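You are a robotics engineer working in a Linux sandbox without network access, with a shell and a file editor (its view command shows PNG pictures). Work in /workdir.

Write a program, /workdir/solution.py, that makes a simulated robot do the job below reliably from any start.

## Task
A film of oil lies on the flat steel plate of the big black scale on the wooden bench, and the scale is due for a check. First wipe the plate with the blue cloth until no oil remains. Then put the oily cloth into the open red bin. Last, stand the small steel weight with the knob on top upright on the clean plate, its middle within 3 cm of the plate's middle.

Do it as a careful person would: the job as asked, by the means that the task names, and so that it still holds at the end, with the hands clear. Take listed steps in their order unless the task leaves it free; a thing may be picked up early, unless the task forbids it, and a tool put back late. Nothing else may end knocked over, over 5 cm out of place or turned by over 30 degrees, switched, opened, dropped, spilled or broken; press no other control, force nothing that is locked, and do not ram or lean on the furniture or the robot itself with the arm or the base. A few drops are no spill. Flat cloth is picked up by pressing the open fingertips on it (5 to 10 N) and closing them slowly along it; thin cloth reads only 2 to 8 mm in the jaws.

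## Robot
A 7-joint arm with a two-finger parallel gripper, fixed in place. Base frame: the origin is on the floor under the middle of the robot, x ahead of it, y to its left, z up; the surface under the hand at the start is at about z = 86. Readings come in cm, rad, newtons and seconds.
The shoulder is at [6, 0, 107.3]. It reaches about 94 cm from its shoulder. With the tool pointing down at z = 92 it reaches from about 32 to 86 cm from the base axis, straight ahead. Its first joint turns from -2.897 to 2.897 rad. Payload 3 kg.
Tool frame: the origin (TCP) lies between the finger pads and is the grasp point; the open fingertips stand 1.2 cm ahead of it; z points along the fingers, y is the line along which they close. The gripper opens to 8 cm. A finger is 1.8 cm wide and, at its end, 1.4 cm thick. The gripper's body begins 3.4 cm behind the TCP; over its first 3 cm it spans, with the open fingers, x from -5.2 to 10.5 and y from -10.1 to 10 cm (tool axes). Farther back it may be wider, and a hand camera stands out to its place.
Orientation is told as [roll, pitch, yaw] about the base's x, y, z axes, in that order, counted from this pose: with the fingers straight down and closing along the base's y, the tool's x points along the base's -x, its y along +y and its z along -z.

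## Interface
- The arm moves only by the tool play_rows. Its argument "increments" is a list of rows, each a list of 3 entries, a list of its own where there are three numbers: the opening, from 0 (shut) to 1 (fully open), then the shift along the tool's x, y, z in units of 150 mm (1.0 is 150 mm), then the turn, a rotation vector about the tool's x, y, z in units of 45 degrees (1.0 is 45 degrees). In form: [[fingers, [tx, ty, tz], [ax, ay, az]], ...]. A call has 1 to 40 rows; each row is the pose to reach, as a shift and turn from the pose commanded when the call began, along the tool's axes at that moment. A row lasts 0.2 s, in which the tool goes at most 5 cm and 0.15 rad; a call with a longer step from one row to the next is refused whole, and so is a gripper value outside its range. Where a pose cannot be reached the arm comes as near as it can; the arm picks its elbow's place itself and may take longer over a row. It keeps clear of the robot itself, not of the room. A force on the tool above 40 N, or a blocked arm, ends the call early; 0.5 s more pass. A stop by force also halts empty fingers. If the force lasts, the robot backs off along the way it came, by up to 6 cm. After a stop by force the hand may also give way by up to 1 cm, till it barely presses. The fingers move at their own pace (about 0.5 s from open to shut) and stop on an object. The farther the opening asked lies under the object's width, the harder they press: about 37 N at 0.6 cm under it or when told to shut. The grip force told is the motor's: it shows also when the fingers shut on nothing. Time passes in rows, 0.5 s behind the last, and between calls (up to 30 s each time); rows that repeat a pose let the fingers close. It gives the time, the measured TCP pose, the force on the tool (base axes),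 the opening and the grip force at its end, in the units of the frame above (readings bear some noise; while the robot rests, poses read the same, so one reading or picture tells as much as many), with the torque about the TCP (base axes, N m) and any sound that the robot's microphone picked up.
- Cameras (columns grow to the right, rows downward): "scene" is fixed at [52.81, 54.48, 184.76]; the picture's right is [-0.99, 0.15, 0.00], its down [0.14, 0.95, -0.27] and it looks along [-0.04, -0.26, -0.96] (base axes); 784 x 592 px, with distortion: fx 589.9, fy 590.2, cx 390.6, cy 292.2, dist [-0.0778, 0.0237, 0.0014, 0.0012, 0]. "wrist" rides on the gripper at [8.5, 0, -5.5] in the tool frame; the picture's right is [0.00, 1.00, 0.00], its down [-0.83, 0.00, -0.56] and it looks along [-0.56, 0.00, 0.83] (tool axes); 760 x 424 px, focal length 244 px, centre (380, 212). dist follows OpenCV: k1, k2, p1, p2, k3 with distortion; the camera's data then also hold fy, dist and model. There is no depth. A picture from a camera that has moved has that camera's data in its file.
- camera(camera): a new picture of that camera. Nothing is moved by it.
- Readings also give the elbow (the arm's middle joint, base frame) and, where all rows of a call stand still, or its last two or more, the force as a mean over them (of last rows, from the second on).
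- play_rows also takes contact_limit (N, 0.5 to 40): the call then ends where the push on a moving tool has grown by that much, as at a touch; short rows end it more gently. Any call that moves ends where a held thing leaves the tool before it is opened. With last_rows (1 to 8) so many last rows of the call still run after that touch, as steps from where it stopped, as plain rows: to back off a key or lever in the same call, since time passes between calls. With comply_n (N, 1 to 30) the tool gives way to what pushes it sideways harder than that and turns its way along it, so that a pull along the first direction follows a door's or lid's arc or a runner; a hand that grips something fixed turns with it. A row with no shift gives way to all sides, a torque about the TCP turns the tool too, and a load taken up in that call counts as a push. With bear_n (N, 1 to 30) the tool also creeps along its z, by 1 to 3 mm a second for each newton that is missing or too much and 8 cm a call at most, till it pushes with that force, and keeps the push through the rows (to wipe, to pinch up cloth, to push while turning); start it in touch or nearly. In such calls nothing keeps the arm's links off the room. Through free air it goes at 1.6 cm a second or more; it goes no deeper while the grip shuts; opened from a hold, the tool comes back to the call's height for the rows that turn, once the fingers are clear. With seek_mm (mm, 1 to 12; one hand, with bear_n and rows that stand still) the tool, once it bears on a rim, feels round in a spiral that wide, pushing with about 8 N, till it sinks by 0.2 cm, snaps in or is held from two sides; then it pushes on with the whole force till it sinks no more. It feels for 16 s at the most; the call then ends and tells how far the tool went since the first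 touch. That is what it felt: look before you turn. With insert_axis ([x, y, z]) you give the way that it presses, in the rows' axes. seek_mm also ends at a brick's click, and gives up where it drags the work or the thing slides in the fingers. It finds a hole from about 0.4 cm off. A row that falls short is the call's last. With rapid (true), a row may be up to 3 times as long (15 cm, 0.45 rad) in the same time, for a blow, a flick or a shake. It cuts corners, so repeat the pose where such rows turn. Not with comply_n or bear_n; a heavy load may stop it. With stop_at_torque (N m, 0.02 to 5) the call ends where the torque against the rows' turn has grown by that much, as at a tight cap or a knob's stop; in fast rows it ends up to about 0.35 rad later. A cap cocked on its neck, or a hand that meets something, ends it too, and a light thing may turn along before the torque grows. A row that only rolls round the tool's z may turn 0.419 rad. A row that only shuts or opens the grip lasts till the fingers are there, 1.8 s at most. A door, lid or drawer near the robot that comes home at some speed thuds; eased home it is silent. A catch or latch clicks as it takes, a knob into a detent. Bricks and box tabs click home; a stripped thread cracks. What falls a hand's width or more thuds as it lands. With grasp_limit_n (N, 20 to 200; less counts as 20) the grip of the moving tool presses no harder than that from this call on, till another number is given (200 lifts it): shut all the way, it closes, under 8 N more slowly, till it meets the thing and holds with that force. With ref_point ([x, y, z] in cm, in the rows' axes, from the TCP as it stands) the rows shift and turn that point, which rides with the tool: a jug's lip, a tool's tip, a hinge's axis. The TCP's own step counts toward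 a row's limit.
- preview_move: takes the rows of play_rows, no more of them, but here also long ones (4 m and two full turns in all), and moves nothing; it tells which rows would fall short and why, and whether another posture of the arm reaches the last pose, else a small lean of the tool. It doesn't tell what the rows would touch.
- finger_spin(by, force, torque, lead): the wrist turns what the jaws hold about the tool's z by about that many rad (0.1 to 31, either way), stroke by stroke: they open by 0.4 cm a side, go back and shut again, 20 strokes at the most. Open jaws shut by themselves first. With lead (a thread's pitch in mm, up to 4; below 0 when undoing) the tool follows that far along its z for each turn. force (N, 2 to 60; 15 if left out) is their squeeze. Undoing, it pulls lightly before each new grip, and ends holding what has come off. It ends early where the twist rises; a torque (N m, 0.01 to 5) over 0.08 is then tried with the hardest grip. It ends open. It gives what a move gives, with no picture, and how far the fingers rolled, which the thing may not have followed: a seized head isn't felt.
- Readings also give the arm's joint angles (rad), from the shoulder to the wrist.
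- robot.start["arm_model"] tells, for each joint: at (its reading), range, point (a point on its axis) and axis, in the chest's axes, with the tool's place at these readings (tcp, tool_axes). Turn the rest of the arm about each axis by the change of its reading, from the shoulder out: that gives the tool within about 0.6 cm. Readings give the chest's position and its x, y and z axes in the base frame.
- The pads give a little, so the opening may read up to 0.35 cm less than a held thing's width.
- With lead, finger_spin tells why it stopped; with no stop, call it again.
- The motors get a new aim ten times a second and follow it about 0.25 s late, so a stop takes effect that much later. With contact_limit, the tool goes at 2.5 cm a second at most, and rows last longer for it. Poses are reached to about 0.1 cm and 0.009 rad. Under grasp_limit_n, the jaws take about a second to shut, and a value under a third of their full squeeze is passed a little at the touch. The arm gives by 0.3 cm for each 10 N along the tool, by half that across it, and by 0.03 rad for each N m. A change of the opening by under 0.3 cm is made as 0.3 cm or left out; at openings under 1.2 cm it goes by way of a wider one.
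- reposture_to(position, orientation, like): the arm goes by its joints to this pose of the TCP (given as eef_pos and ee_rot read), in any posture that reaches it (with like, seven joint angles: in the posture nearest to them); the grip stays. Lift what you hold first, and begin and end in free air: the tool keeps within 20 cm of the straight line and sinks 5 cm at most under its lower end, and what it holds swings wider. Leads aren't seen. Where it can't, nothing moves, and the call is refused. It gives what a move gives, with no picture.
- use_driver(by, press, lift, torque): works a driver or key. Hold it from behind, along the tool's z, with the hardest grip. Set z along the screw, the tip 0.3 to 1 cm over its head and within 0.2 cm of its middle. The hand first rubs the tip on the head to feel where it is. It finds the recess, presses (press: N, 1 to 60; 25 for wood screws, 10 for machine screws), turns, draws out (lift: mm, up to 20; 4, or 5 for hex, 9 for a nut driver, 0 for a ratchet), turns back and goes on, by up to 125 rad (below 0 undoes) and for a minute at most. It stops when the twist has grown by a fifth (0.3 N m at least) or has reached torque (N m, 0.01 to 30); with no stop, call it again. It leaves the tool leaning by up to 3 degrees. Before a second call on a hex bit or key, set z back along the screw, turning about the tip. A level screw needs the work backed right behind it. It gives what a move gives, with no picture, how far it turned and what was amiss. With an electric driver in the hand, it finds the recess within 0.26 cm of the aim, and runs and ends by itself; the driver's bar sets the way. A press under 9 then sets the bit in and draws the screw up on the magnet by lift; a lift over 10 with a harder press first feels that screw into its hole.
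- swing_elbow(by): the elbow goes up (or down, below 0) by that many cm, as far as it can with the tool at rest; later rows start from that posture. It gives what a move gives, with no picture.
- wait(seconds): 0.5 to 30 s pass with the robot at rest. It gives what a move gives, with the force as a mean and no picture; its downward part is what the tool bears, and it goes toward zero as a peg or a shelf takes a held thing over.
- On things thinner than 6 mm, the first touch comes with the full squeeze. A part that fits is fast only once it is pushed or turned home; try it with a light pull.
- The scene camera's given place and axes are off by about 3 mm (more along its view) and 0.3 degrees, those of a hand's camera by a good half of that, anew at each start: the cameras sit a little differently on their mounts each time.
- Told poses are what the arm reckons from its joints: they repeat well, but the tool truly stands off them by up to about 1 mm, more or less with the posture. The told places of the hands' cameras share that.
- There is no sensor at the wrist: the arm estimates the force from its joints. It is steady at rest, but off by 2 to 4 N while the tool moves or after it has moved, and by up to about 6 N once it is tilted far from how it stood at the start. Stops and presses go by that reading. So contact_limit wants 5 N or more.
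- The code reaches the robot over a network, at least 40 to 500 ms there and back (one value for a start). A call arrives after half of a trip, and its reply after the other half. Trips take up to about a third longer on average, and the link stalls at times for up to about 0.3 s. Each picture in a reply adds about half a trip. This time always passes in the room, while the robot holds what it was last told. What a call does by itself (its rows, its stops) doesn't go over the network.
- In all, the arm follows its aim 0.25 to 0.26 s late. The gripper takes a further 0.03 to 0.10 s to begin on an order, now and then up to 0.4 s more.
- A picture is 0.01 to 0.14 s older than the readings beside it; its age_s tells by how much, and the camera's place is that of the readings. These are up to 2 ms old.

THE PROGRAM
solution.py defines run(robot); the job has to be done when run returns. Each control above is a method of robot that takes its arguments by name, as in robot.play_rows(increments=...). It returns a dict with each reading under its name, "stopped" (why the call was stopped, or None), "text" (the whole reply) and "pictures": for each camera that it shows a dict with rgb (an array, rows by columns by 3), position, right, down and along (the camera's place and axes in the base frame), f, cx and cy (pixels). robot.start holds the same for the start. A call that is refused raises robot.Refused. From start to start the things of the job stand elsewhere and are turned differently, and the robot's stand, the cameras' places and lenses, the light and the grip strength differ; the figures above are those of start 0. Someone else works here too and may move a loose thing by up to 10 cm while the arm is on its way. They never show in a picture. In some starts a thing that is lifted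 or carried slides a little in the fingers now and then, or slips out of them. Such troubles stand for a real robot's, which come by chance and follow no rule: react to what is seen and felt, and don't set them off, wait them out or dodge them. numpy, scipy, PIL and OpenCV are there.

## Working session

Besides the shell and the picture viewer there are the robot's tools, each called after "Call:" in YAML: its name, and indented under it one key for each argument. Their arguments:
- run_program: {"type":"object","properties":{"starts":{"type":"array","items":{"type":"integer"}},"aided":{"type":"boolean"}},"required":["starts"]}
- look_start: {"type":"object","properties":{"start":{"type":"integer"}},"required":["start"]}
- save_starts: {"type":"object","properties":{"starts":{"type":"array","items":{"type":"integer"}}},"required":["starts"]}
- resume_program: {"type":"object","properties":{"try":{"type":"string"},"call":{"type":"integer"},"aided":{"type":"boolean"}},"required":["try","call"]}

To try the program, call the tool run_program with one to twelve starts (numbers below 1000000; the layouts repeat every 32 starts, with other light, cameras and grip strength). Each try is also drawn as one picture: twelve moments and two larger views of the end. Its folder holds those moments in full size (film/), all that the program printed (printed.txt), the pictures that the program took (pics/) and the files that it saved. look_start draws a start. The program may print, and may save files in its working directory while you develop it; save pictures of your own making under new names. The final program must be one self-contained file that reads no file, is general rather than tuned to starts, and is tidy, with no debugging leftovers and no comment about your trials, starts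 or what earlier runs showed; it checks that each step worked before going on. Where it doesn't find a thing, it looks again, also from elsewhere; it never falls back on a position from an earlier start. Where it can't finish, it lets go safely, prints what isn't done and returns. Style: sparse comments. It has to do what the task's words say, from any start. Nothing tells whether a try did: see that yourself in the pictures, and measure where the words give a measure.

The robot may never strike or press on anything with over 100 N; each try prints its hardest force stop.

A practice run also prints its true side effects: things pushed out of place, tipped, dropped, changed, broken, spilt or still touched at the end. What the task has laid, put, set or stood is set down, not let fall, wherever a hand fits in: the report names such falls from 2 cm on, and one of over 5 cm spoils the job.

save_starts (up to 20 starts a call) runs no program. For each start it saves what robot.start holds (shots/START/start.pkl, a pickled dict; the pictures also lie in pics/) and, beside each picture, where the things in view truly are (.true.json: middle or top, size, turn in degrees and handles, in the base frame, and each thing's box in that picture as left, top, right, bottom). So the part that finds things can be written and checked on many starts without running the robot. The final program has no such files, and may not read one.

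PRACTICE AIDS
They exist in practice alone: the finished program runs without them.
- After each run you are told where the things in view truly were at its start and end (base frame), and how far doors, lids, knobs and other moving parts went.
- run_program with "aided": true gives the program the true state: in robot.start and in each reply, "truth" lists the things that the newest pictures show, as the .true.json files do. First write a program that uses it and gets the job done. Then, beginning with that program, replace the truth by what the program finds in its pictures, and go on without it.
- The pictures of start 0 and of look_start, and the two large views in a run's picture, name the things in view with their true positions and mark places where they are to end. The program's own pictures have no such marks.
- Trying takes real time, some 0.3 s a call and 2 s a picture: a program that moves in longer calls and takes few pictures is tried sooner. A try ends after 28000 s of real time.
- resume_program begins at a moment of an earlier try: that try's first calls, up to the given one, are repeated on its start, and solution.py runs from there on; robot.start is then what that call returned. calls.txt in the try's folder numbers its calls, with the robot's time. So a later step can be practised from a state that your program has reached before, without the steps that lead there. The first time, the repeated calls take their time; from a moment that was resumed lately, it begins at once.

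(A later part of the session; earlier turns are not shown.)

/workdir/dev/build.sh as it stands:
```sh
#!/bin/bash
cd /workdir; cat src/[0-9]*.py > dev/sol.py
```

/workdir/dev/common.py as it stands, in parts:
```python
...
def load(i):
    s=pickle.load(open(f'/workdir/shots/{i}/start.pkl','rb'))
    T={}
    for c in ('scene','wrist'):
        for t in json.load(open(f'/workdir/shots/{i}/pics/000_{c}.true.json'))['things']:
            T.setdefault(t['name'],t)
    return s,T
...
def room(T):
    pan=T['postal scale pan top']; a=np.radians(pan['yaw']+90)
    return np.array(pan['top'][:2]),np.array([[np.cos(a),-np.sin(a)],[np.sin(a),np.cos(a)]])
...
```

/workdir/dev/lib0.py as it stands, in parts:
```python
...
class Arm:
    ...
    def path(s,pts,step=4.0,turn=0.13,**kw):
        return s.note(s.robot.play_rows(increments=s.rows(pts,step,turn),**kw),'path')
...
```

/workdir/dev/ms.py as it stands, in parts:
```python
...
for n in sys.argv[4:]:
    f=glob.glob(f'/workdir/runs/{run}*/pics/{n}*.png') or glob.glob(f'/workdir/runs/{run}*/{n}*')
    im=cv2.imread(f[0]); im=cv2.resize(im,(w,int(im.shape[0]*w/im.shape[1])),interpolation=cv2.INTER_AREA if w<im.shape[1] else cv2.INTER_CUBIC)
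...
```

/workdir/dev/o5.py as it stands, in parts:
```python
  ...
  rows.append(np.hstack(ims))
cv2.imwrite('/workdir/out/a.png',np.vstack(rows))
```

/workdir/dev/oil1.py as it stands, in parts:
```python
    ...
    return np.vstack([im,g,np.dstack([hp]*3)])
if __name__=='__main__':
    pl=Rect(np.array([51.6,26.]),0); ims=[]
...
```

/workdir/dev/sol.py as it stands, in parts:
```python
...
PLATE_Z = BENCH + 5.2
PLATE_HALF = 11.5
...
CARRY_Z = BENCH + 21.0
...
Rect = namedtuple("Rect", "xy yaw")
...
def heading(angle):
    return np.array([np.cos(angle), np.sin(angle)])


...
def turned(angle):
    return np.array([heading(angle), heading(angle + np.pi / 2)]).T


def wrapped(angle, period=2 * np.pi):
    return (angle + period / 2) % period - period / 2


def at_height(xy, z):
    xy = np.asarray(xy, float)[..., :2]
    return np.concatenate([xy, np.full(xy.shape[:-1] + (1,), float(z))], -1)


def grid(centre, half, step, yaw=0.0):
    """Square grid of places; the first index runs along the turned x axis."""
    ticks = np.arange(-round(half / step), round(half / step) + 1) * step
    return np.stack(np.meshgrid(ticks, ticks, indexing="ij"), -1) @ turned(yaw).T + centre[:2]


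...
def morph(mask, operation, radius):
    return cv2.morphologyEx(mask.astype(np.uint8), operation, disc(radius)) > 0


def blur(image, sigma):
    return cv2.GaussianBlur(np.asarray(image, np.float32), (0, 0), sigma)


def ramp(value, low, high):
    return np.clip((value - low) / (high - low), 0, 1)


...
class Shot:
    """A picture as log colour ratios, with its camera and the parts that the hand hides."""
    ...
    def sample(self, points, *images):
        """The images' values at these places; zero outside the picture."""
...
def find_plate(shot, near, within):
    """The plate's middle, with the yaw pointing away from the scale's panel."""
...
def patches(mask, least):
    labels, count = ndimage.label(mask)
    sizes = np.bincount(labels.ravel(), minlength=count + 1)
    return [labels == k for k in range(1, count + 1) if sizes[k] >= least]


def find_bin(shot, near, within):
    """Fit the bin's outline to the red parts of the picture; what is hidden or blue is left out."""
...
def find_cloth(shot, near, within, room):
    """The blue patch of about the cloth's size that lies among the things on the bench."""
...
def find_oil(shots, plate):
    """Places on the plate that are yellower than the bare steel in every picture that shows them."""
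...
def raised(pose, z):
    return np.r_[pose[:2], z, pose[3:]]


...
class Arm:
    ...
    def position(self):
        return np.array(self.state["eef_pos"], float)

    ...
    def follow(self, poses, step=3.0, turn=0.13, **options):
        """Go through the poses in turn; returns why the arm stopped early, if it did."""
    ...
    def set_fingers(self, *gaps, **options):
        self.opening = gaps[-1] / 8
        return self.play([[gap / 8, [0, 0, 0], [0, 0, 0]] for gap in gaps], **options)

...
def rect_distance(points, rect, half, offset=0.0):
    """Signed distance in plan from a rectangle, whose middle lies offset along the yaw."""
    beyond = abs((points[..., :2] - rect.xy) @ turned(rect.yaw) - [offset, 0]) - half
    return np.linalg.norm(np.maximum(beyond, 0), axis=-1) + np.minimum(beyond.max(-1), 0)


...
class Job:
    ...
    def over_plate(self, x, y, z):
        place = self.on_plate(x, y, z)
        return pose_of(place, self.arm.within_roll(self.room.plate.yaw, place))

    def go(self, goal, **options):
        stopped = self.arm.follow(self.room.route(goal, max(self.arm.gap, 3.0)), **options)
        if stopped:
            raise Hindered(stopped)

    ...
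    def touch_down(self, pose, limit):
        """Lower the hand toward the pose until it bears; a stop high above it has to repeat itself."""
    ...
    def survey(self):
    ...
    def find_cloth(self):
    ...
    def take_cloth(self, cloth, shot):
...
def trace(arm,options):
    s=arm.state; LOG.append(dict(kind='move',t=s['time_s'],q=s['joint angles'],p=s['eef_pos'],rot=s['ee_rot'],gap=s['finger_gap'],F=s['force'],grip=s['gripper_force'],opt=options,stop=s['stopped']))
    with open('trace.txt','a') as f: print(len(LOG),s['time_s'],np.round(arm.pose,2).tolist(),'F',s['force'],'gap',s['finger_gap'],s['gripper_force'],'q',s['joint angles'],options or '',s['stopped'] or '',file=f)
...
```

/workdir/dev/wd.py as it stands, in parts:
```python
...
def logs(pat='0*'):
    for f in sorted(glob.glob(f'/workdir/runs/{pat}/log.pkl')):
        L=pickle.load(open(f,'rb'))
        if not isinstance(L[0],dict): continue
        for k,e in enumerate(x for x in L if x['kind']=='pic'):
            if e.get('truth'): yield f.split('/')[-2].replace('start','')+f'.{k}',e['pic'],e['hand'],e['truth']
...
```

```bash
cd /workdir/dev; cat > o6.py <<'EOF'
# plate ortho of all wrist pictures that show most of the plate: run dirs as args
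import sys,pickle,glob,numpy as np,cv2
sys.path.insert(0,'/workdir/dev')
import sol; from sol import *
rows=[]
for run in sys.argv[1:]:
    d=glob.glob(f'/workdir/runs/{run}*')[0]
    LOG=[e for e in pickle.load(open(d+'/log.pkl','rb')) if e['kind']=='pic']
    import re
    L=[l for l in open(d+'/trace.txt') if l.startswith('# find_plate (')][1]
    xy,yaw=eval(L[len('# find_plate '):].replace('np.float64',''))
    yaw0=eval([l for l in open(d+'/trace.txt') if l.startswith('# find_plate (')][0][len('# find_plate '):])[1]
    yaw=yaw0+wrapped(yaw-yaw0,np.pi/2)
    ims=[]
    for k,e in enumerate(LOG):
        if e['hand'] is None: continue
        s=Shot(e['pic'],e['hand']); pl=at_height(grid(np.array(xy),13,0.08,yaw),PLATE_Z)
        if s.sample(pl,s.valid).mean()<0.7 or np.linalg.norm(e['hand'][0][:2]-xy)>26: continue
        im=np.dstack(s.sample(pl,*np.moveaxis(e['pic']['rgb'],-1,0)))[::-1,::-1]
        im=np.clip(im*150/np.median(im),0,255).astype(np.uint8)[...,::-1].copy()
        cv2.putText(im,f'{run[-3:]}:{k}',(5,18),0,.5,(0,255,255),1); ims.append(im)
    rows.append(np.hstack(ims))
w=max(r.shape[1] for r in rows)
cv2.imwrite('/workdir/out/a.png',np.vstack([np.pad(r,((0,0),(0,w-r.shape[1]),(0,0))) for r in rows]))
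EOF
python o6.py 012_start219 012_start201 012_start218; grep find_oil ../runs/012*/trace.txt
```

```text
../runs/012_start201/trace.txt:# find_oil (20.21875, [43.66, 14.98])
../runs/012_start201/trace.txt:# find_oil (10.625, [42.35, 15.78])
../runs/012_start201/trace.txt:# find_oil (0.0, '')
../runs/012_start218/trace.txt:# find_oil (9.28125, [40.58, -17.64])
../runs/012_start218/trace.txt:# find_oil (8.8125, [43.45, -13.81])
../runs/012_start218/trace.txt:# find_oil (2.328125, [44.39, -13.3])
../runs/012_start219/trace.txt:# find_oil (18.078125, [47.18, 20.16])
../runs/012_start219/trace.txt:# find_oil (7.0, [48.16, 15.75])
../runs/012_start219/trace.txt:# find_oil (0.0, '')
```

View /workdir/out/a.png

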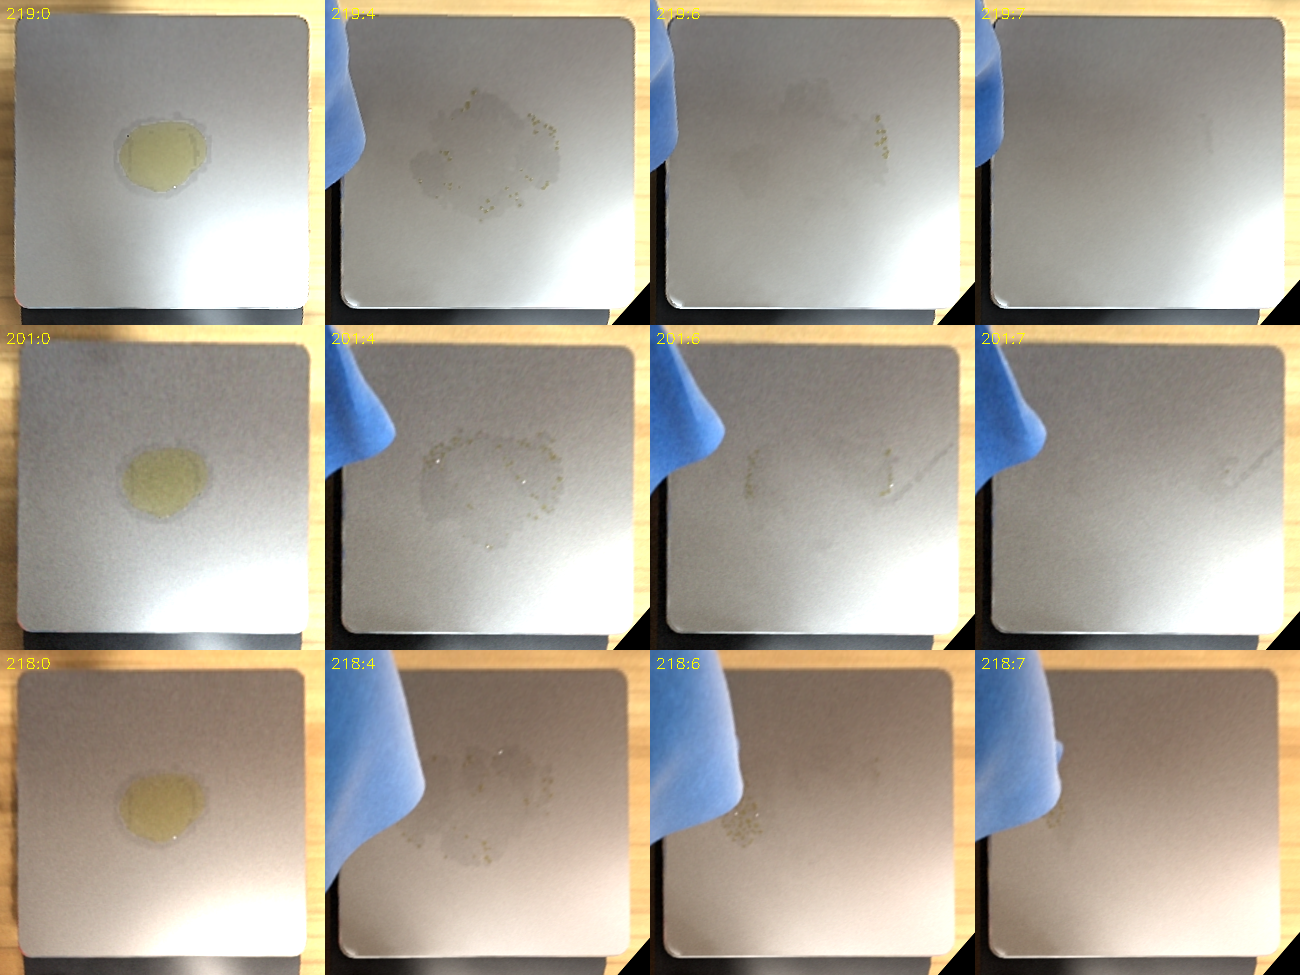

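```bash
cd /workdir; cat > dev/exp1.py <<'EOF'

def run(robot):
    job=Job(robot); arm,room=job.arm,job.room
    try:
        job.survey()
        job.take_cloth(*job.find_cloth())
        def down(xy):
            job.go(job.over_plate(*xy,CARRY_Z)); job.go(job.over_plate(*xy,PLATE_Z+4.5))
            job.touch_down(job.over_plate(*xy,PLATE_Z+1.8),6)
        def look(sides=(19,-19)):
            job.go(raised(arm.pose,CARRY_Z))
            for y in sides:
                job.go(job.over_plate(-2,y,CARRY_Z+3)); s=arm.look(); find_oil([s],room.plate)
        def spiral(sign):
            k=np.arange(19); r=np.minimum(8.5,0.6*(18-k))
            path=np.array([np.sqrt(2)*ri*heading(np.pi/4+sign*ki*np.pi/2) for ki,ri in zip(k,r)])
            down(path[0])
            arm.follow([job.over_plate(*xy,arm.position[2]) for xy in path[1:]],step=1.8,bear_n=7)
        down((0,0)); arm.set_fingers(*[0]*10,bear_n=7); job.go(raised(arm.pose,CARRY_Z))
        spiral(1); look()
        spiral(-1); look()
    finally:
        pickle.dump(LOG,open('log.pkl','wb'))
EOF
cat dev/sol.py dev/exp1.py > solution.py
```

```text
(no output)
```

Call:
run_program:
  starts: [219,201,218]

```text
start 219: the program ran to its end; ended at 125 s after 42 calls; force stops 0; side effects: bench cloth is still touched; picture: runs/013_start219/film.png
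truly, at the start (base frame, cm): microfiber cloth middle [53.2, 50.8, 86.1], its own corners [[43.4, 61.1, 86.2], [42.9, 41.6, 86.1], [62.1, 40.9, 86.1], [63.1, 60.5, 86.1]], 100% lying open; reject bin middle [29.7, 57.1, 88.7], turned -86.0 degrees; check weight middle [67.4, 53.9, 88.7], turned 111.0 degrees; postal scale pan top top [46.6, 21.0, 91.2], turned -90.0 degrees; postal scale tare button middle [31.3, 11.8, 89.1], slid to -0.0 (shut 0.0, open 0.2); postal scale pan middle [46.6, 21.0, 90.9], slid to 0.0 (shut -0.1, open 0.9); postal scale middle [43.1, 20.5, 87.7], turned -90.0 degrees; sensor housing middle [55.0, -10.0, 87.2], turned -107.0 degrees; sensor housing middle [55.0, -17.0, 87.2], turned -101.0 degrees; postal scale power switch middle [31.1, 30.4, 89.2], turned to -9.0 degrees (shut -9.0, open 9.0); insert press ram middle [80.0, 2.0, 113.6], slid to -0.0 (shut -0.2, open 7.2); idler wheel middle [55.0, -27.0, 86.8], turned -90.0 degrees
truly, at the end (base frame, cm): microfiber cloth middle [43.8, 2.3, 105.3], its own corners [[42.5, 4.6, 99.5], [41.0, -1.3, 100.6], [44.8, 2.4, 99.7], [45.5, 6.1, 99.8]], 21% lying open; reject bin middle [29.7, 57.1, 88.7], turned -86.0 degrees; check weight middle [67.4, 53.9, 88.7], turned 111.0 degrees; postal scale pan top top [46.6, 21.0, 91.2], turned -90.0 degrees; postal scale tare button middle [31.3, 11.8, 89.1], slid to -0.0 (shut 0.0, open 0.2); postal scale pan middle [46.6, 21.0, 90.9], slid to -0.0 (shut -0.1, open 0.9); sensor housing middle [55.0, -10.0, 87.2], turned -107.0 degrees; postal scale middle [43.1, 20.5, 87.7], turned -90.0 degrees; sensor housing middle [55.0, -17.0, 87.2], turned -101.0 degrees; insert press ram middle [80.0, 2.0, 113.6], slid to -0.0 (shut -0.2, open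 7.2); postal scale power switch middle [31.1, 30.4, 89.2], turned to -9.0 degrees (shut -9.0, open 9.0); idler wheel middle [55.0, -27.0, 86.8], turned -90.0 degrees; insert press sliding jig middle [77.7, 2.0, 88.2], slid to 0.0 (shut 0.0, open 10.0); insert press power switch middle [80.6, 13.5, 90.8], turned to -9.0 degrees (shut -9.0, open 9.0); idler wheel middle [55.0, -33.5, 86.8], turned -90.0 degrees
truly, parts that move: postal scale tare button slides from 0 (shut) to 2 (open) mm: -0 at the start, -0 to -0 on the way, -0 at the end; postal scale pan slides from -1 (shut) to 9 (open) mm: 0 at the start, 0 to 0.6 on the way, -0 at the end; postal scale power switch turns from -9 (shut) to 9 (open) degrees: -9 at the start, -9 to -9 on the way, -9 at the end; insert press ram slides from -2 (shut) to 72 (open) mm: -0 at the start, -0 to -0 on the way, -0 at the end; insert press power switch turns from -9 (shut) to 9 (open) degrees: -9 at the start, -9 to -9 on the way, -9 at the end; insert press sliding jig slides from 0 (shut) to 100 (open) mm: 0 at the start, 0 to 0 on the way, 0 at the end; color fan deck purple leaf turns from -80 (shut) to 80 (open) degrees: 42 at the start, 42 to 42 on the way, 42 at the end; color fan deck pink leaf turns from -80 (shut) to 80 (open) degrees: 30 at the start, 30 to 30 on the way, 30 at the end

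start 201: the program ran to its end; ended at 118 s after 42 calls; force stops 0; side effects: bench cloth is still touched; picture: runs/013_start201/film.png
truly, at the start (base frame, cm): microfiber cloth middle [48.2, 45.8, 86.1], its own corners [[38.4, 56.1, 86.2], [37.9, 36.6, 86.1], [57.1, 35.9, 86.1], [58.1, 55.5, 86.1]], 100% lying open; reject bin middle [28.7, 45.8, 88.7], turned 12.0 degrees; check weight middle [74.1, 26.3, 88.7], turned 3.0 degrees; postal scale pan top top [41.6, 16.0, 91.2], turned -90.0 degrees; postal scale pan middle [41.6, 16.0, 90.9], slid to 0.0 (shut -0.1, open 0.9); postal scale middle [38.1, 15.5, 87.7], turned -90.0 degrees; postal scale tare button middle [26.3, 6.8, 89.1], slid to -0.0 (shut 0.0, open 0.2); insert press ram middle [75.0, -3.0, 113.6], slid to -0.0 (shut -0.2, open 7.2); insert press lever middle [75.9, -8.8, 124.7], turned to -0.0 degrees (shut 0.0, open 75.0); postal scale power switch middle [26.1, 25.4, 89.2], turned to -9.0 degrees (shut -9.0, open 9.0); sensor housing middle [50.0, -15.0, 87.2], turned -107.0 degrees
truly, at the end (base frame, cm): microfiber cloth middle [39.8, -3.0, 105.5], its own corners [[40.2, -3.6, 99.1], [35.1, -1.4, 100.1], [40.8, -3.5, 100.7], [45.0, -1.7, 100.7]], 18% lying open; reject bin middle [28.7, 45.8, 88.7], turned 12.0 degrees; check weight middle [74.1, 26.3, 88.7], turned 3.0 degrees; postal scale pan top top [41.6, 16.0, 91.2], turned -90.0 degrees; postal scale tare button middle [26.3, 6.8, 89.1], slid to -0.0 (shut 0.0, open 0.2); postal scale pan middle [41.6, 16.0, 90.9], slid to -0.0 (shut -0.1, open 0.9); sensor housing middle [50.0, -15.0, 87.2], turned -107.0 degrees; postal scale middle [38.1, 15.5, 87.7], turned -90.0 degrees; sensor housing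 middle [50.0, -22.0, 87.2], turned -101.0 degrees; insert press ram middle [75.0, -3.0, 113.6], slid to -0.0 (shut -0.2, open 7.2); postal scale power switch middle [26.1, 25.4, 89.2], turned to -9.0 degrees (shut -9.0, open 9.0); idler wheel middle [50.0, -32.0, 86.8], turned -90.0 degrees; insert press sliding jig middle [72.7, -3.0, 88.2], slid to 0.0 (shut 0.0, open 10.0); insert press power switch middle [75.6, 8.5, 90.8], turned to -9.0 degrees (shut -9.0, open 9.0); idler wheel middle [50.0, -38.5, 86.8], turned -90.0 degrees
truly, parts that move: postal scale pan slides from -1 (shut) to 9 (open) mm: 0 at the start, 0 to 0.6 on the way, -0 at the end; postal scale tare button slides from 0 (shut) to 2 (open) mm: -0 at the start, -0 to -0 on the way, -0 at the end; insert press ram slides from -2 (shut) to 72 (open) mm: -0 at the start, -0 to -0 on the way, -0 at the end; insert press lever turns from 0 (shut) to 75 (open) degrees: -0 at the start, -0 to -0 on the way, -0 at the end; postal scale power switch turns from -9 (shut) to 9 (open) degrees: -9 at the start, -9 to -9 on the way, -9 at the end; insert press power switch turns from -9 (shut) to 9 (open) degrees: -9 at the start, -9 to -9 on the way, -9 at the end; color fan deck purple leaf turns from -80 (shut) to 80 (open) degrees: 42 at the start, 42 to 42 on the way, 42 at the end; color fan deck pink leaf turns from -80 (shut) to 80 (open) degrees: 30 at the start, 30 to 30 on the way, 30 at the end

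start 218: the program ran to its end; ended at 141 s after 42 calls; force stops 0; side effects: bench cloth is still touched; picture: runs/013_start218/film.png
truly, at the start (base frame, cm): microfiber cloth middle [66.5, -1.7, 86.1], its own corners [[66.8, 12.5, 86.2], [52.7, -0.9, 86.1], [65.8, -15.0, 86.1], [80.3, -1.8, 86.1]], 100% lying open; reject bin middle [49.9, 11.3, 88.7], turned -131.0 degrees; check weight middle [54.9, -8.0, 88.7], turned 106.0 degrees; postal scale pan top top [40.7, -18.1, 91.2], turned -135.0 degrees; postal scale pan middle [40.7, -18.1, 90.9], slid to 0.0 (shut -0.1, open 0.9); postal scale power switch middle [36.4, -0.5, 89.2], turned to -9.0 degrees (shut -9.0, open 9.0); postal scale middle [37.9, -15.9, 87.7], turned -135.0 degrees; color fan deck purple leaf middle [72.5, 15.6, 89.1], turned to 42.0 degrees (shut -80.0, open 80.0); disc magnet middle [82.0, -33.9, 107.6], turned -135.0 degrees; disc magnet middle [80.3, -35.7, 107.6], turned -135.0 degrees; color fan deck pink leaf middle [72.5, 16.9, 88.8], turned to 30.0 degrees (shut -80.0, open 80.0); disc magnet middle [78.5, -37.5, 107.6], turned -135.0 degrees; threaded insert middle [87.7, -28.3, 107.8], turned -135.0 degrees; magnifier lamp head middle [45.5, 32.8, 120.7], turned to 0.1 degrees (shut -45.0, open 45.0); color fan deck red leaf middle [72.7, 18.1, 88.4], turned to 18.0 degrees (shut -80.0, open 80.0); star knob middle [79.9, -35.3, 101.8], turned -51.0 degrees
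truly, at the end (base frame, cm): microfiber cloth middle [25.6, -30.0, 105.6], its own corners [[25.1, -26.6, 99.7], [19.8, -26.2, 101.0], [24.8, -32.9, 101.0], [31.6, -31.7, 100.0]], 23% lying open; reject bin middle [49.9, 11.3, 88.7], turned -131.0 degrees; check weight middle [54.9, -8.0, 88.7], turned 106.0 degrees; postal scale pan top top [40.7, -18.1, 91.2], turned -135.0 degrees; postal scale tare button middle [23.4, -13.8, 89.1], slid to -0.0 (shut 0.0, open 0.2); postal scale pan middle [40.7, -18.1, 90.9], slid to -0.0 (shut -0.1, open 0.9); sensor housing middle [24.8, -46.0, 87.2], turned -152.0 degrees; postal scale middle [37.9, -15.9, 87.7], turned -135.0 degrees; sensor housing middle [19.8, -50.9, 87.2], turned -146.0 degrees; insert press ram middle [50.9, -55.1, 113.6], slid to -0.0 (shut -0.2, open 7.2); postal scale power switch middle [36.4, -0.5, 89.2], turned to -9.0 degrees (shut -9.0, open 9.0); idler wheel middle [12.7, -58.0, 86.8], turned -135.0 degrees; insert press sliding jig middle [49.3, -53.5, 88.2], slid to 0.0 (shut 0.0, open 10.0); insert press power switch middle [59.4, -47.4, 90.8], turned to -9.0 degrees (shut -9.0, open 9.0); idler wheel middle [8.1, -62.6, 86.8], turned -135.0 degrees
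truly, parts that move: postal scale pan slides from -1 (shut) to 9 (open) mm: 0 at the start, 0 to 0.6 on the way, -0 at the end; postal scale power switch turns from -9 (shut) to 9 (open) degrees: -9 at the start, -9 to -9 on the way, -9 at the end; color fan deck purple leaf turns from -80 (shut) to 80 (open) degrees: 42 at the start, 42 to 42 on the way, 42 at the end; color fan deck pink leaf turns from -80 (shut) to 80 (open) degrees: 30 at the start, 30 to 30 on the way, 30 at the end; magnifier lamp head turns from -45 (shut) to 45 (open) degrees: 0.1 at the start, 0.1 to 0.1 on the way, 0.1 at the end; color fan deck red leaf turns from -80 (shut) to 80 (open) degrees: 18 at the start, 18 to 18 on the way, 18 at the end; postal scale tare button slides from 0 (shut) to 2 (open) mm: -0 at the start, -0 to -0 on the way, -0 at the end; insert press ram slides from -2 (shut) to 72 (open) mm: -0 at the start, -0 to -0 on the way, -0 at the end
```

```bash
cd /workdir/dev; python o6.py 013_start219 013_start201 013_start218; grep find_oil ../runs/013*/trace.txt
```

```text
../runs/013_start201/trace.txt:# find_oil (0.0, '')
../runs/013_start201/trace.txt:# find_oil (0.6875, [51.82, 7.08])
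../runs/013_start201/trace.txt:# find_oil (0.0, '')
../runs/013_start201/trace.txt:# find_oil (1.578125, [51.77, 7.11])
../runs/013_start218/trace.txt:# find_oil (0.0, '')
../runs/013_start218/trace.txt:# find_oil (16.328125, [40.04, -30.02])
../runs/013_start218/trace.txt:# find_oil (0.0, '')
../runs/013_start218/trace.txt:# find_oil (23.859375, [40.04, -29.49])
../runs/013_start219/trace.txt:# find_oil (0.0, '')
../runs/013_start219/trace.txt:# find_oil (7.734375, [55.87, 12.54])
../runs/013_start219/trace.txt:# find_oil (0.0, '')
../runs/013_start219/trace.txt:# find_oil (6.359375, [55.91, 12.29])
```

View /workdir/out/a.png

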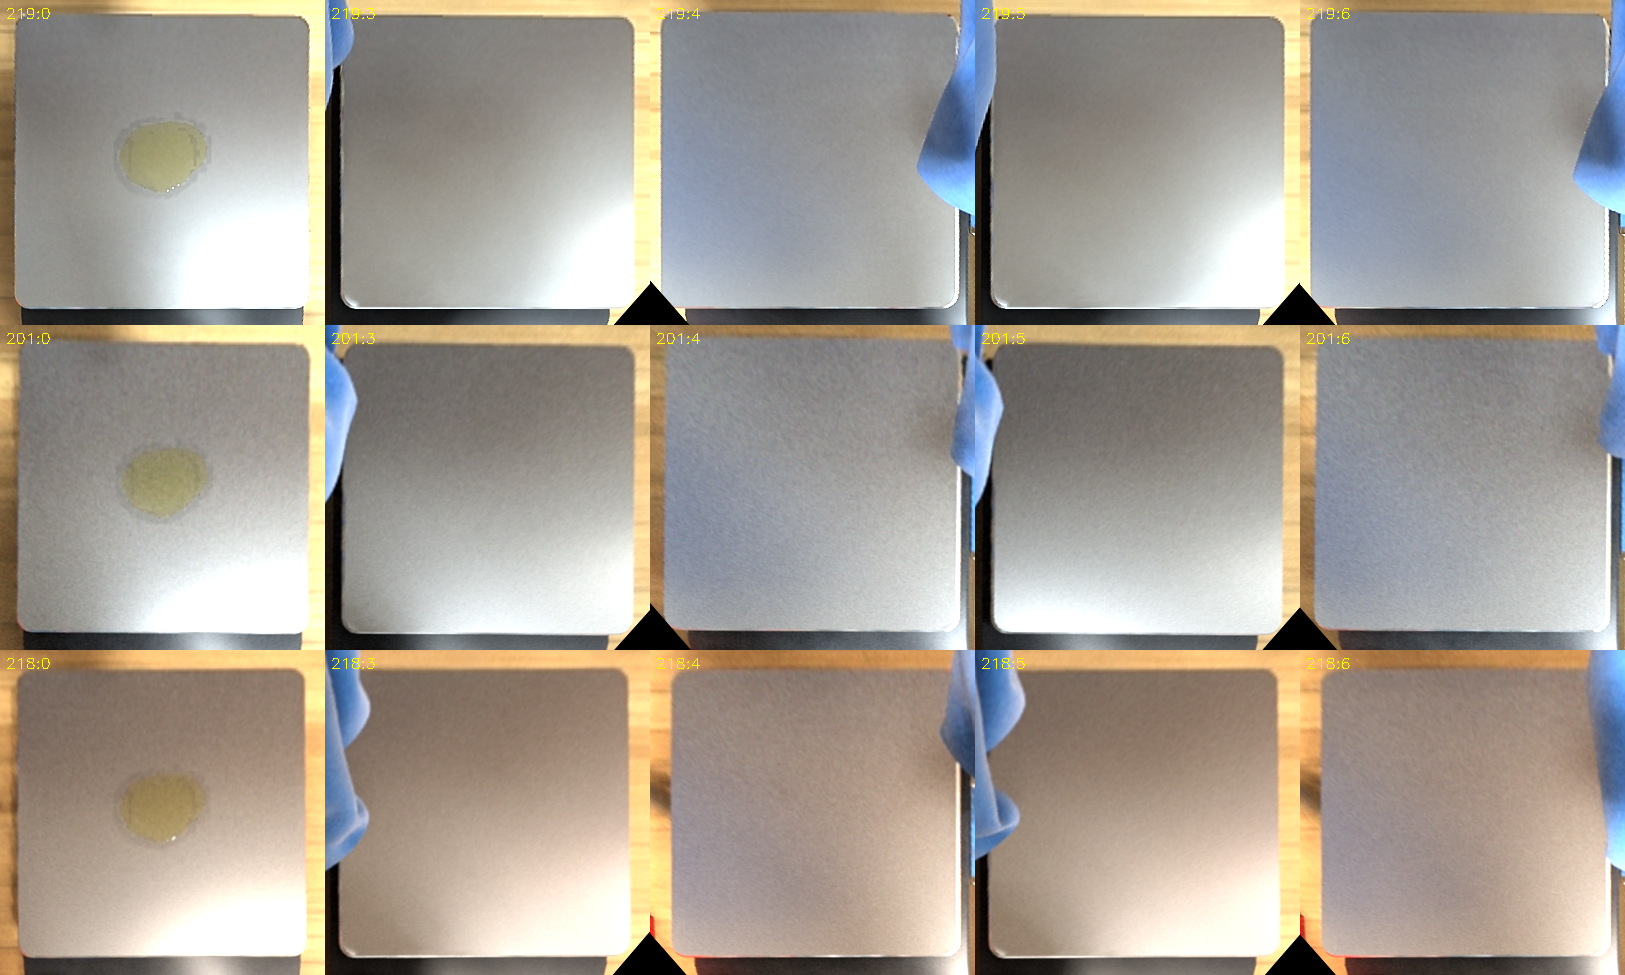

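```bash
cd /workdir/dev; cat > o7.py <<'EOF'
import sys,pickle,glob,numpy as np,cv2
sys.path.insert(0,'/workdir/dev')
import sol; from sol import *
def plate_of(d):
    L=[eval(l[len('# find_plate '):]) for l in open(d+'/trace.txt') if l.startswith('# find_plate (')]
    return Rect(np.array(L[1][0]),L[0][1]+wrapped(L[1][1]-L[0][1],np.pi/2))
def feat(shot,plate,margin=0.8):
    places = grid(plate.xy, PLATE_HALF - margin, 0.125, plate.yaw)
    warm, green, light, seen = shot.sample(at_height(places, PLATE_Z), shot.warm, shot.green, shot.light, shot.valid & (shot.warm > shot.wood_warm - 0.9))
    seen = morph(seen > 0.99, cv2.MORPH_ERODE, 6) & (rect_distance(places,plate,PLATE_HALF-2.5)<2.5-margin)
    out=[]
    for im in (warm/2+green, -light):
        m=lambda v,s: blur(v*seen,s)/(blur(seen,s)+1e-6)
        r=im-m(im,8); r=m(r,1.6)-m(r,8)
        sd=1.48*np.median(abs(r[seen])) if seen.any() else 1
        out.append((r*seen,sd))
    return out,seen
if __name__=='__main__':
  rows=[]
  for run in sys.argv[1:]:
    d=glob.glob(f'/workdir/runs/{run}*')[0]; plate=plate_of(d)
    LOG=[e for e in pickle.load(open(d+'/log.pkl','rb')) if e['kind']=='pic']
    ims=[]
    for k,e in enumerate(LOG):
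        if e['hand'] is None: continue
        rel=(e['hand'][0][:2]-plate.xy)@turned(plate.yaw)
        if abs(rel[0]+2)>1 or not(abs(abs(rel[1])-19)<1 or k==0): continue
        s=Shot(e['pic'],e['hand']); ((y,sy),(l,sl)),seen=feat(s,plate)
        print(run,k,'side %3d seen %.2f  yellow max %.3f sd %.4f z %.1f | dark max %.3f sd %.4f z %.1f'%(rel[1],seen.mean(),y.max(),sy,y.max()/sy,l.max(),sl,l.max()/sl))
        im=np.vstack([np.clip(128+2500*y,0,255)[::-1,::-1],np.clip(128+2500*l,0,255)[::-1,::-1]]).astype(np.uint8).copy()
        cv2.putText(im,f'{run[:3]}/{run[-3:]}:{k}',(5,14),0,.4,255,1); ims.append(im)
    rows+=ims
  rows+=[rows[0]*0]*(-len(rows)%10)
  cv2.imwrite('/workdir/out/a.png',np.vstack([np.hstack(rows[k:k+10]) for k in range(0,len(rows),10)]))
EOF
python o7.py 011_start219 011_start201 011_start218 012_start219 012_start201 012_start218 013_start219 013_start201 013_start218
```

```text
011_start219 0 side   0 seen 0.97  yellow max 0.058 sd 0.0025 z 23.5 | dark max 0.058 sd 0.0039 z 15.0
011_start219 3 side  19 seen 0.93  yellow max 0.087 sd 0.0018 z 49.7 | dark max 0.084 sd 0.0037 z 22.9
011_start219 4 side -18 seen 0.97  yellow max 0.104 sd 0.0024 z 43.4 | dark max 0.085 sd 0.0041 z 20.7
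011_start219 5 side  19 seen 0.94  yellow max 0.008 sd 0.0015 z 5.6 | dark max 0.022 sd 0.0033 z 6.7
011_start201 3 side  19 seen 0.94  yellow max 0.056 sd 0.0032 z 17.3 | dark max 0.058 sd 0.0055 z 10.7
011_start201 4 side -19 seen 0.97  yellow max 0.058 sd 0.0048 z 12.1 | dark max 0.067 sd 0.0074 z 9.1
011_start201 5 side  19 seen 0.94  yellow max 0.021 sd 0.0031 z 7.0 | dark max 0.037 sd 0.0053 z 6.9
011_start218 0 side   0 seen 0.97  yellow max 0.062 sd 0.0036 z 16.9 | dark max 0.058 sd 0.0054 z 10.9
011_start218 3 side  19 seen 0.72  yellow max 0.017 sd 0.0021 z 7.9 | dark max 0.033 sd 0.0039 z 8.4
012_start219 0 side   0 seen 0.97  yellow max 0.059 sd 0.0025 z 23.3 | dark max 0.058 sd 0.0039 z 15.0
012_start219 4 side  19 seen 0.95  yellow max 0.079 sd 0.0020 z 38.6 | dark max 0.074 sd 0.0046 z 16.0
012_start219 6 side  19 seen 0.97  yellow max 0.081 sd 0.0018 z 44.9 | dark max 0.078 sd 0.0040 z 19.4
012_start219 7 side  19 seen 0.96  yellow max 0.009 sd 0.0017 z 5.5 | dark max 0.022 sd 0.0032 z 7.0
012_start201 4 side  19 seen 0.92  yellow max 0.080 sd 0.0038 z 21.2 | dark max 0.086 sd 0.0068 z 12.5
012_start201 6 side  18 seen 0.91  yellow max 0.064 sd 0.0031 z 20.5 | dark max 0.085 sd 0.0060 z 14.1
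012_start201 7 side  18 seen 0.91  yellow max 0.019 sd 0.0031 z 6.3 | dark max 0.045 sd 0.0055 z 8.3
012_start218 0 side   0 seen 0.97  yellow max 0.060 sd 0.0036 z 16.7 | dark max 0.057 sd 0.0053 z 10.7
012_start218 4 side  18 seen 0.82  yellow max 0.060 sd 0.0025 z 24.0 | dark max 0.069 sd 0.0053 z 13.1
012_start218 6 side  19 seen 0.84  yellow max 0.055 sd 0.0023 z 24.2 | dark max 0.060 sd 0.0042 z 14.4
012_start218 7 side  19 seen 0.85  yellow max 0.041 sd 0.0023 z 18.2 | dark max 0.050 sd 0.0039 z 12.7
013_start219 0 side   0 seen 0.97  yellow max 0.058 sd 0.0025 z 23.4 | dark max 0.057 sd 0.0039 z 14.5
013_start219 3 side  19 seen 0.97  yellow max 0.008 sd 0.0016 z 5.3 | dark max 0.018 sd 0.0034 z 5.4
013_start219 4 side -19 seen 0.93  yellow max 0.011 sd 0.0024 z 4.8 | dark max 0.030 sd 0.0041 z 7.3
013_start219 5 side  18 seen 0.97  yellow max 0.009 sd 0.0015 z 5.9 | dark max 0.014 sd 0.0031 z 4.5
013_start219 6 side -19 seen 0.94  yellow max 0.010 sd 0.0023 z 4.5 | dark max 0.033 sd 0.0036 z 9.3
013_start201 3 side  19 seen 0.97  yellow max 0.017 sd 0.0028 z 6.1 | dark max 0.046 sd 0.0051 z 9.1
013_start201 4 side -19 seen 0.97  yellow max 0.018 sd 0.0040 z 4.6 | dark max 0.035 sd 0.0062 z 5.6
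013_start201 5 side  19 seen 0.97  yellow max 0.021 sd 0.0028 z 7.3 | dark max 0.026 sd 0.0051 z 5.0
013_start201 6 side -19 seen 0.97  yellow max 0.021 sd 0.0040 z 5.1 | dark max 0.034 sd 0.0062 z 5.4
013_start218 0 side   0 seen 0.97  yellow max 0.060 sd 0.0036 z 16.7 | dark max 0.061 sd 0.0053 z 11.5
013_start218 3 side  19 seen 0.94  yellow max 0.012 sd 0.0022 z 5.5 | dark max 0.035 sd 0.0038 z 9.2
013_start218 4 side -19 seen 0.97  yellow max 0.045 sd 0.0039 z 11.7 | dark max 0.157 sd 0.0055 z 28.6
013_start218 5 side  19 seen 0.94  yellow max 0.012 sd 0.0023 z 5.3 | dark max 0.034 sd 0.0038 z 8.9
013_start218 6 side -19 seen 0.97  yellow max 0.032 sd 0.0036 z 9.0 | dark max 0.065 sd 0.0055 z 11.8
```

View /workdir/out/a.png

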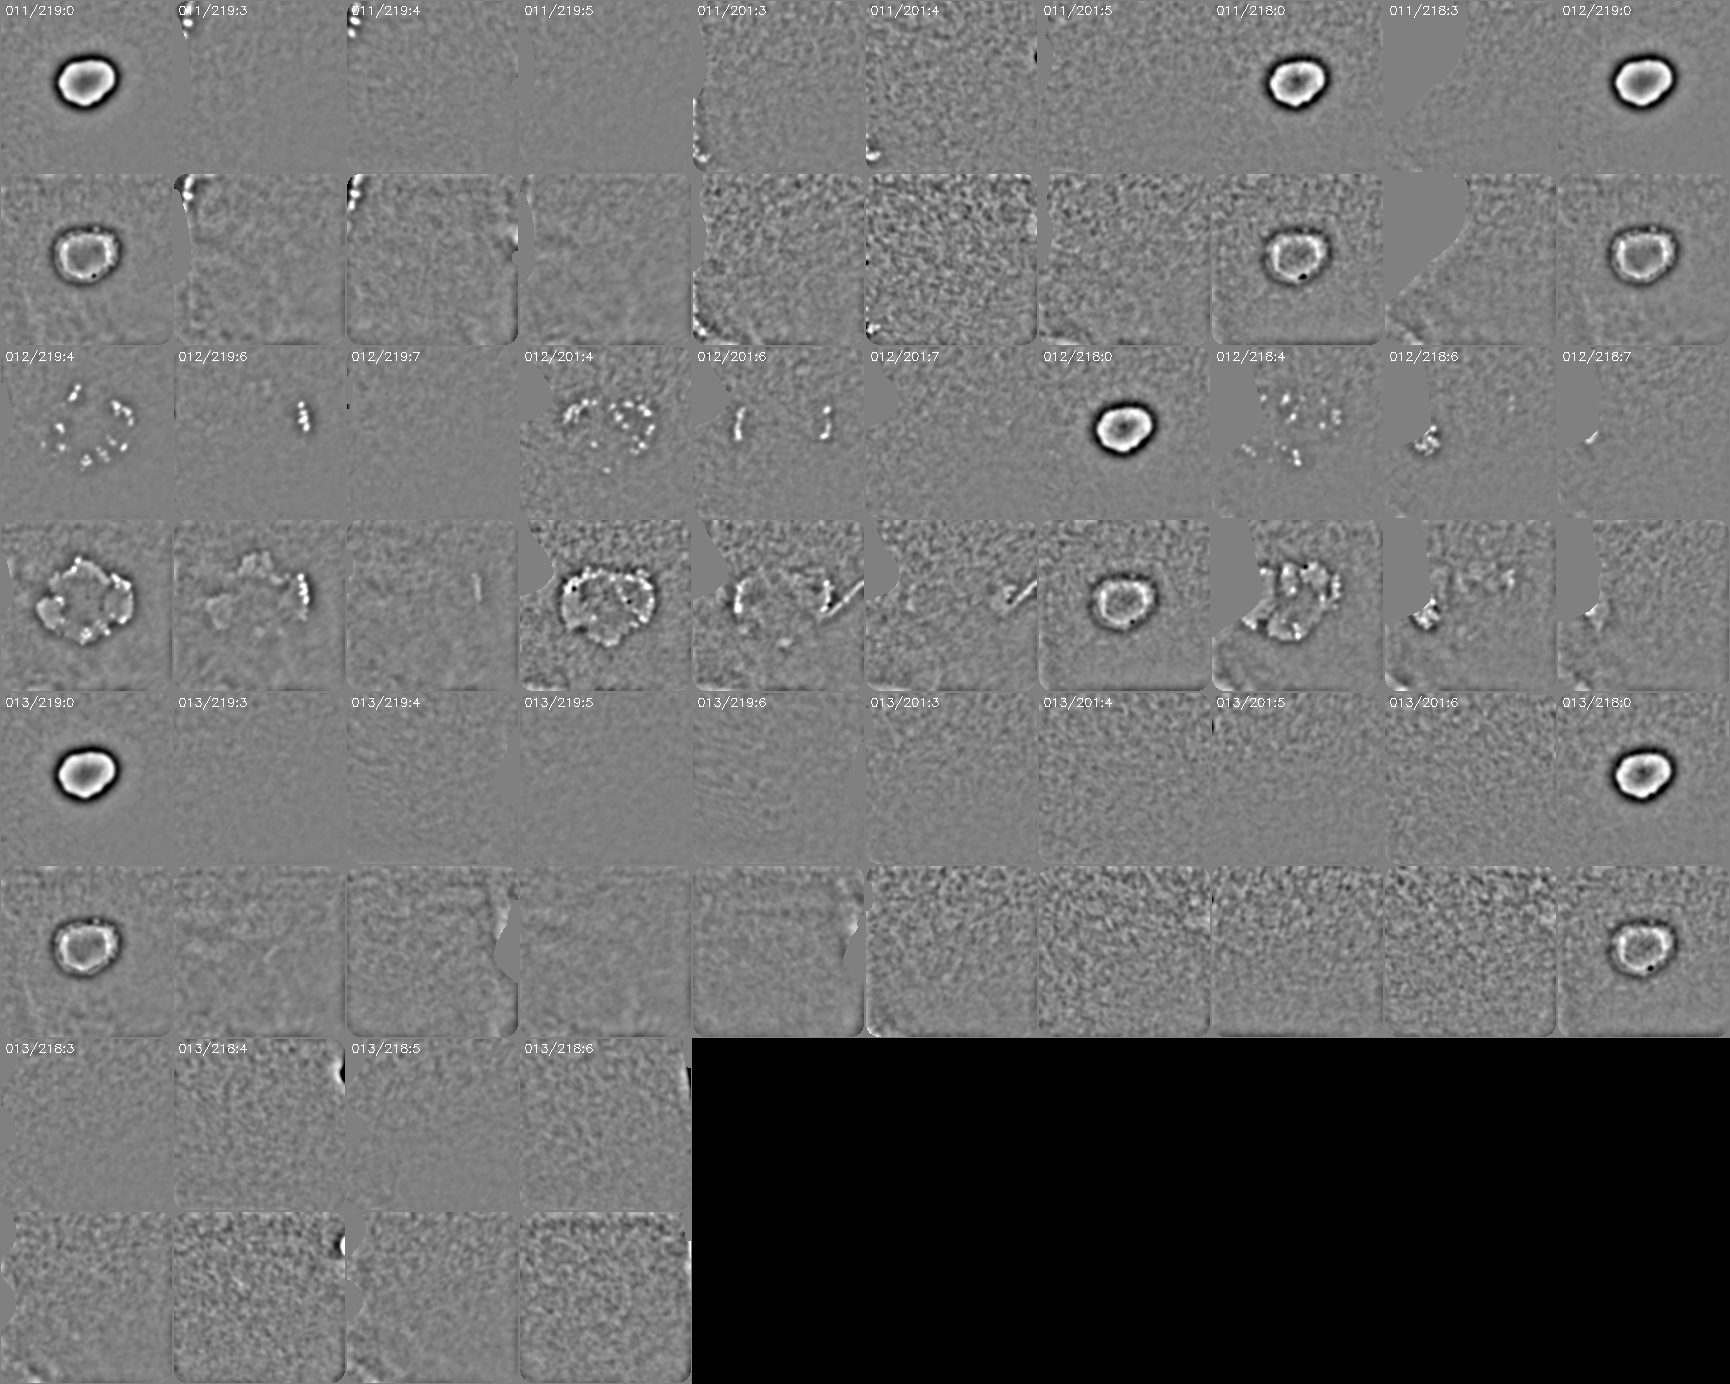

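```bash
cd /workdir; cat > src/35_oil.py <<'EOF'


def find_oil(shots, plate):
    """Places on the plate that are yellower than the steel around them in every picture that shows them."""
    places = grid(plate.xy, PLATE_HALF - 1.0, 0.125, plate.yaw)
    rounded = rect_distance(places, plate, PLATE_HALF - 2.5) < 1.6
    oily, shown = rounded.copy(), np.zeros_like(rounded)
    for shot in shots:
        yellow, seen = shot.sample(at_height(places, PLATE_Z), shot.warm / 2 + shot.green,
                                   shot.valid & (shot.warm > shot.wood_warm - 0.9))
        seen = morph(seen > 0.99, cv2.MORPH_ERODE, 6) & rounded
        for _ in range(2):
            yellow = yellow - blur_within(yellow, seen, 8)
        oily &= morph(seen & (blur_within(yellow, seen, 1.6) > 0.028), cv2.MORPH_DILATE, 3) | ~seen
        shown |= seen
    return places[oily & shown] if shown.mean() > 0.85 else None
EOF
python - <<'EOF'
p='/workdir/src/10_head.py'; s=open(p).read()
s=s.replace('''def ramp(value''','''def blur_within(image, mask, sigma):
    return blur(image * mask, sigma) / (blur(mask, sigma) + 1e-6)


def ramp(value''')
open(p,'w').write(s)
EOF
bash dev/build.sh; cd dev; cat > b1.py <<'EOF'
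import sys,pickle,glob,numpy as np,cv2,time
sys.path.insert(0,'/workdir/dev')
import sol; from sol import *
from o7 import plate_of
ims=[]
for run,ks in (('011_start218',(4,5,6,7)),('011_start201',(6,7,8)),('011_start219',(7,))):
    d=glob.glob(f'/workdir/runs/{run}*')[0]; plate=plate_of(d)
    LOG=[e for e in pickle.load(open(d+'/log.pkl','rb')) if e['kind']=='pic']
    for k in ks:
        e=LOG[k]; s=Shot(e['pic'],e['hand'])
        b=find_bin(s,plate.xy,50); print(run,k,b)
        im=e['pic']['rgb'][...,::-1].copy(); m=im//2; m[s.red]=(0,0,255); m[s.blue]=(255,0,0)
        ys,xs=np.nonzero(max(patches(s.red,10),key=np.sum)); cy,cx=int(ys.mean()),int(xs.mean())
        crop=lambda a: np.pad(a,((130,130),(130,130),(0,0)))[cy:cy+260,cx:cx+260]
        ims.append(np.vstack([crop(im),crop(m)]))
cv2.imwrite('/workdir/out/a.png',np.hstack(ims))
for run in '011_start219 011_start201 011_start218 012_start219 012_start201 012_start218 013_start219 013_start201 013_start218'.split():
    d=glob.glob(f'/workdir/runs/{run}*')[0]; plate=plate_of(d)
    LOG=[e for e in pickle.load(open(d+'/log.pkl','rb')) if e['kind']=='pic']
    out=[]
    for k,e in enumerate(LOG):
        if e['hand'] is None: continue
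        s=Shot(e['pic'],e['hand']); t=time.time(); p=find_plate(s,plate.xy,12); t=time.time()-t
        out.append('%d:%s'%(k,None if p is None else np.round(np.r_[p.xy-plate.xy,np.degrees(wrapped(p.yaw-plate.yaw,np.pi/2))],1).tolist()))
    print(run,*out,round(t,2))
EOF
python b1.py
```

```text
011_start218 4 Rect(xy=array([51.05169127, 12.29919693]), yaw=np.float64(0.8438457657931799))
011_start218 5 Rect(xy=array([49.87372023, 11.17215974]), yaw=np.float64(0.8294333313082805))
011_start218 6 None
011_start218 7 None
011_start201 6 Rect(xy=array([28.78094422, 45.94142058]), yaw=np.float64(0.19450009362029907))
011_start201 7 None
011_start201 8 None
011_start219 7 Rect(xy=array([29.20701089, 57.50830451]), yaw=np.float64(1.6333820541123854))
011_start219 0:[0.0, 0.0, -0.1] 1:None 2:None 3:[0.0, 0.0, -0.1] 4:[0.0, 0.2, -0.1] 5:[0.0, 0.0, -0.1] 6:[0.0, 0.0, -1.1] 7:[0.0, 0.0, -1.1] 9:None 10:None 11:[0.0, -0.2, -0.1] 0.04
011_start201 0:[0.0, 0.0, 0.0] 1:None 2:None 3:[-0.3, -0.2, -1.0] 4:[0.2, -0.0, -1.0] 5:[-0.3, -0.2, -1.0] 6:[-0.0, -0.2, -1.0] 7:[0.0, 0.0, 0.0] 9:[0.0, 0.0, -1.0] 11:[0.0, 0.0, -1.0] 13:None 14:None 15:[0.2, 0.0, 0.0] 0.04
011_start218 0:[0.0, 0.0, 0.3] 1:None 2:None 3:[-0.2, 0.2, -0.7] 5:None 6:[0.4, 0.0, 1.3] 8:[0.4, 0.0, 1.3] 10:[0.4, 0.0, 1.3] 12:None 13:None 14:[0.4, 0.0, 0.3] 0.04
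012_start219 0:[0.0, 0.0, -0.1] 1:None 2:None 4:[0.0, 0.0, -0.1] 6:[0.0, 0.0, -0.1] 7:[0.0, 0.0, -0.1] 0.04
012_start201 0:[0.0, 0.0, 0.0] 1:None 2:None 4:[-0.3, -0.2, -1.0] 6:[-0.3, -0.2, -1.0] 7:[-0.3, -0.2, -1.0] 0.04
012_start218 0:[0.0, 0.0, 0.3] 1:None 2:None 4:[-0.2, 0.2, -0.7] 6:[0.0, 0.4, 0.3] 7:[0.0, 0.0, -0.7] 0.04
013_start219 0:[0.0, 0.0, 0.0] 1:None 2:None 3:[0.0, 0.0, 0.0] 4:[0.0, 0.2, 0.0] 5:[0.0, 0.0, 0.0] 6:[0.0, 0.2, 0.0] 0.04
013_start201 0:[0.0, 0.0, 0.0] 1:None 2:None 3:[-0.3, -0.2, -1.0] 4:[0.3, 0.0, -1.0] 5:[-0.2, 0.0, 0.0] 6:[0.2, -0.0, -1.0] 0.04
013_start218 0:[0.0, 0.0, 1.3] 1:None 2:None 3:[0.0, 0.0, -0.7] 4:[0.0, 0.0, 0.3] 5:[0.0, 0.4, 0.3] 6:[0.0, 0.0, 0.3] 0.04
```

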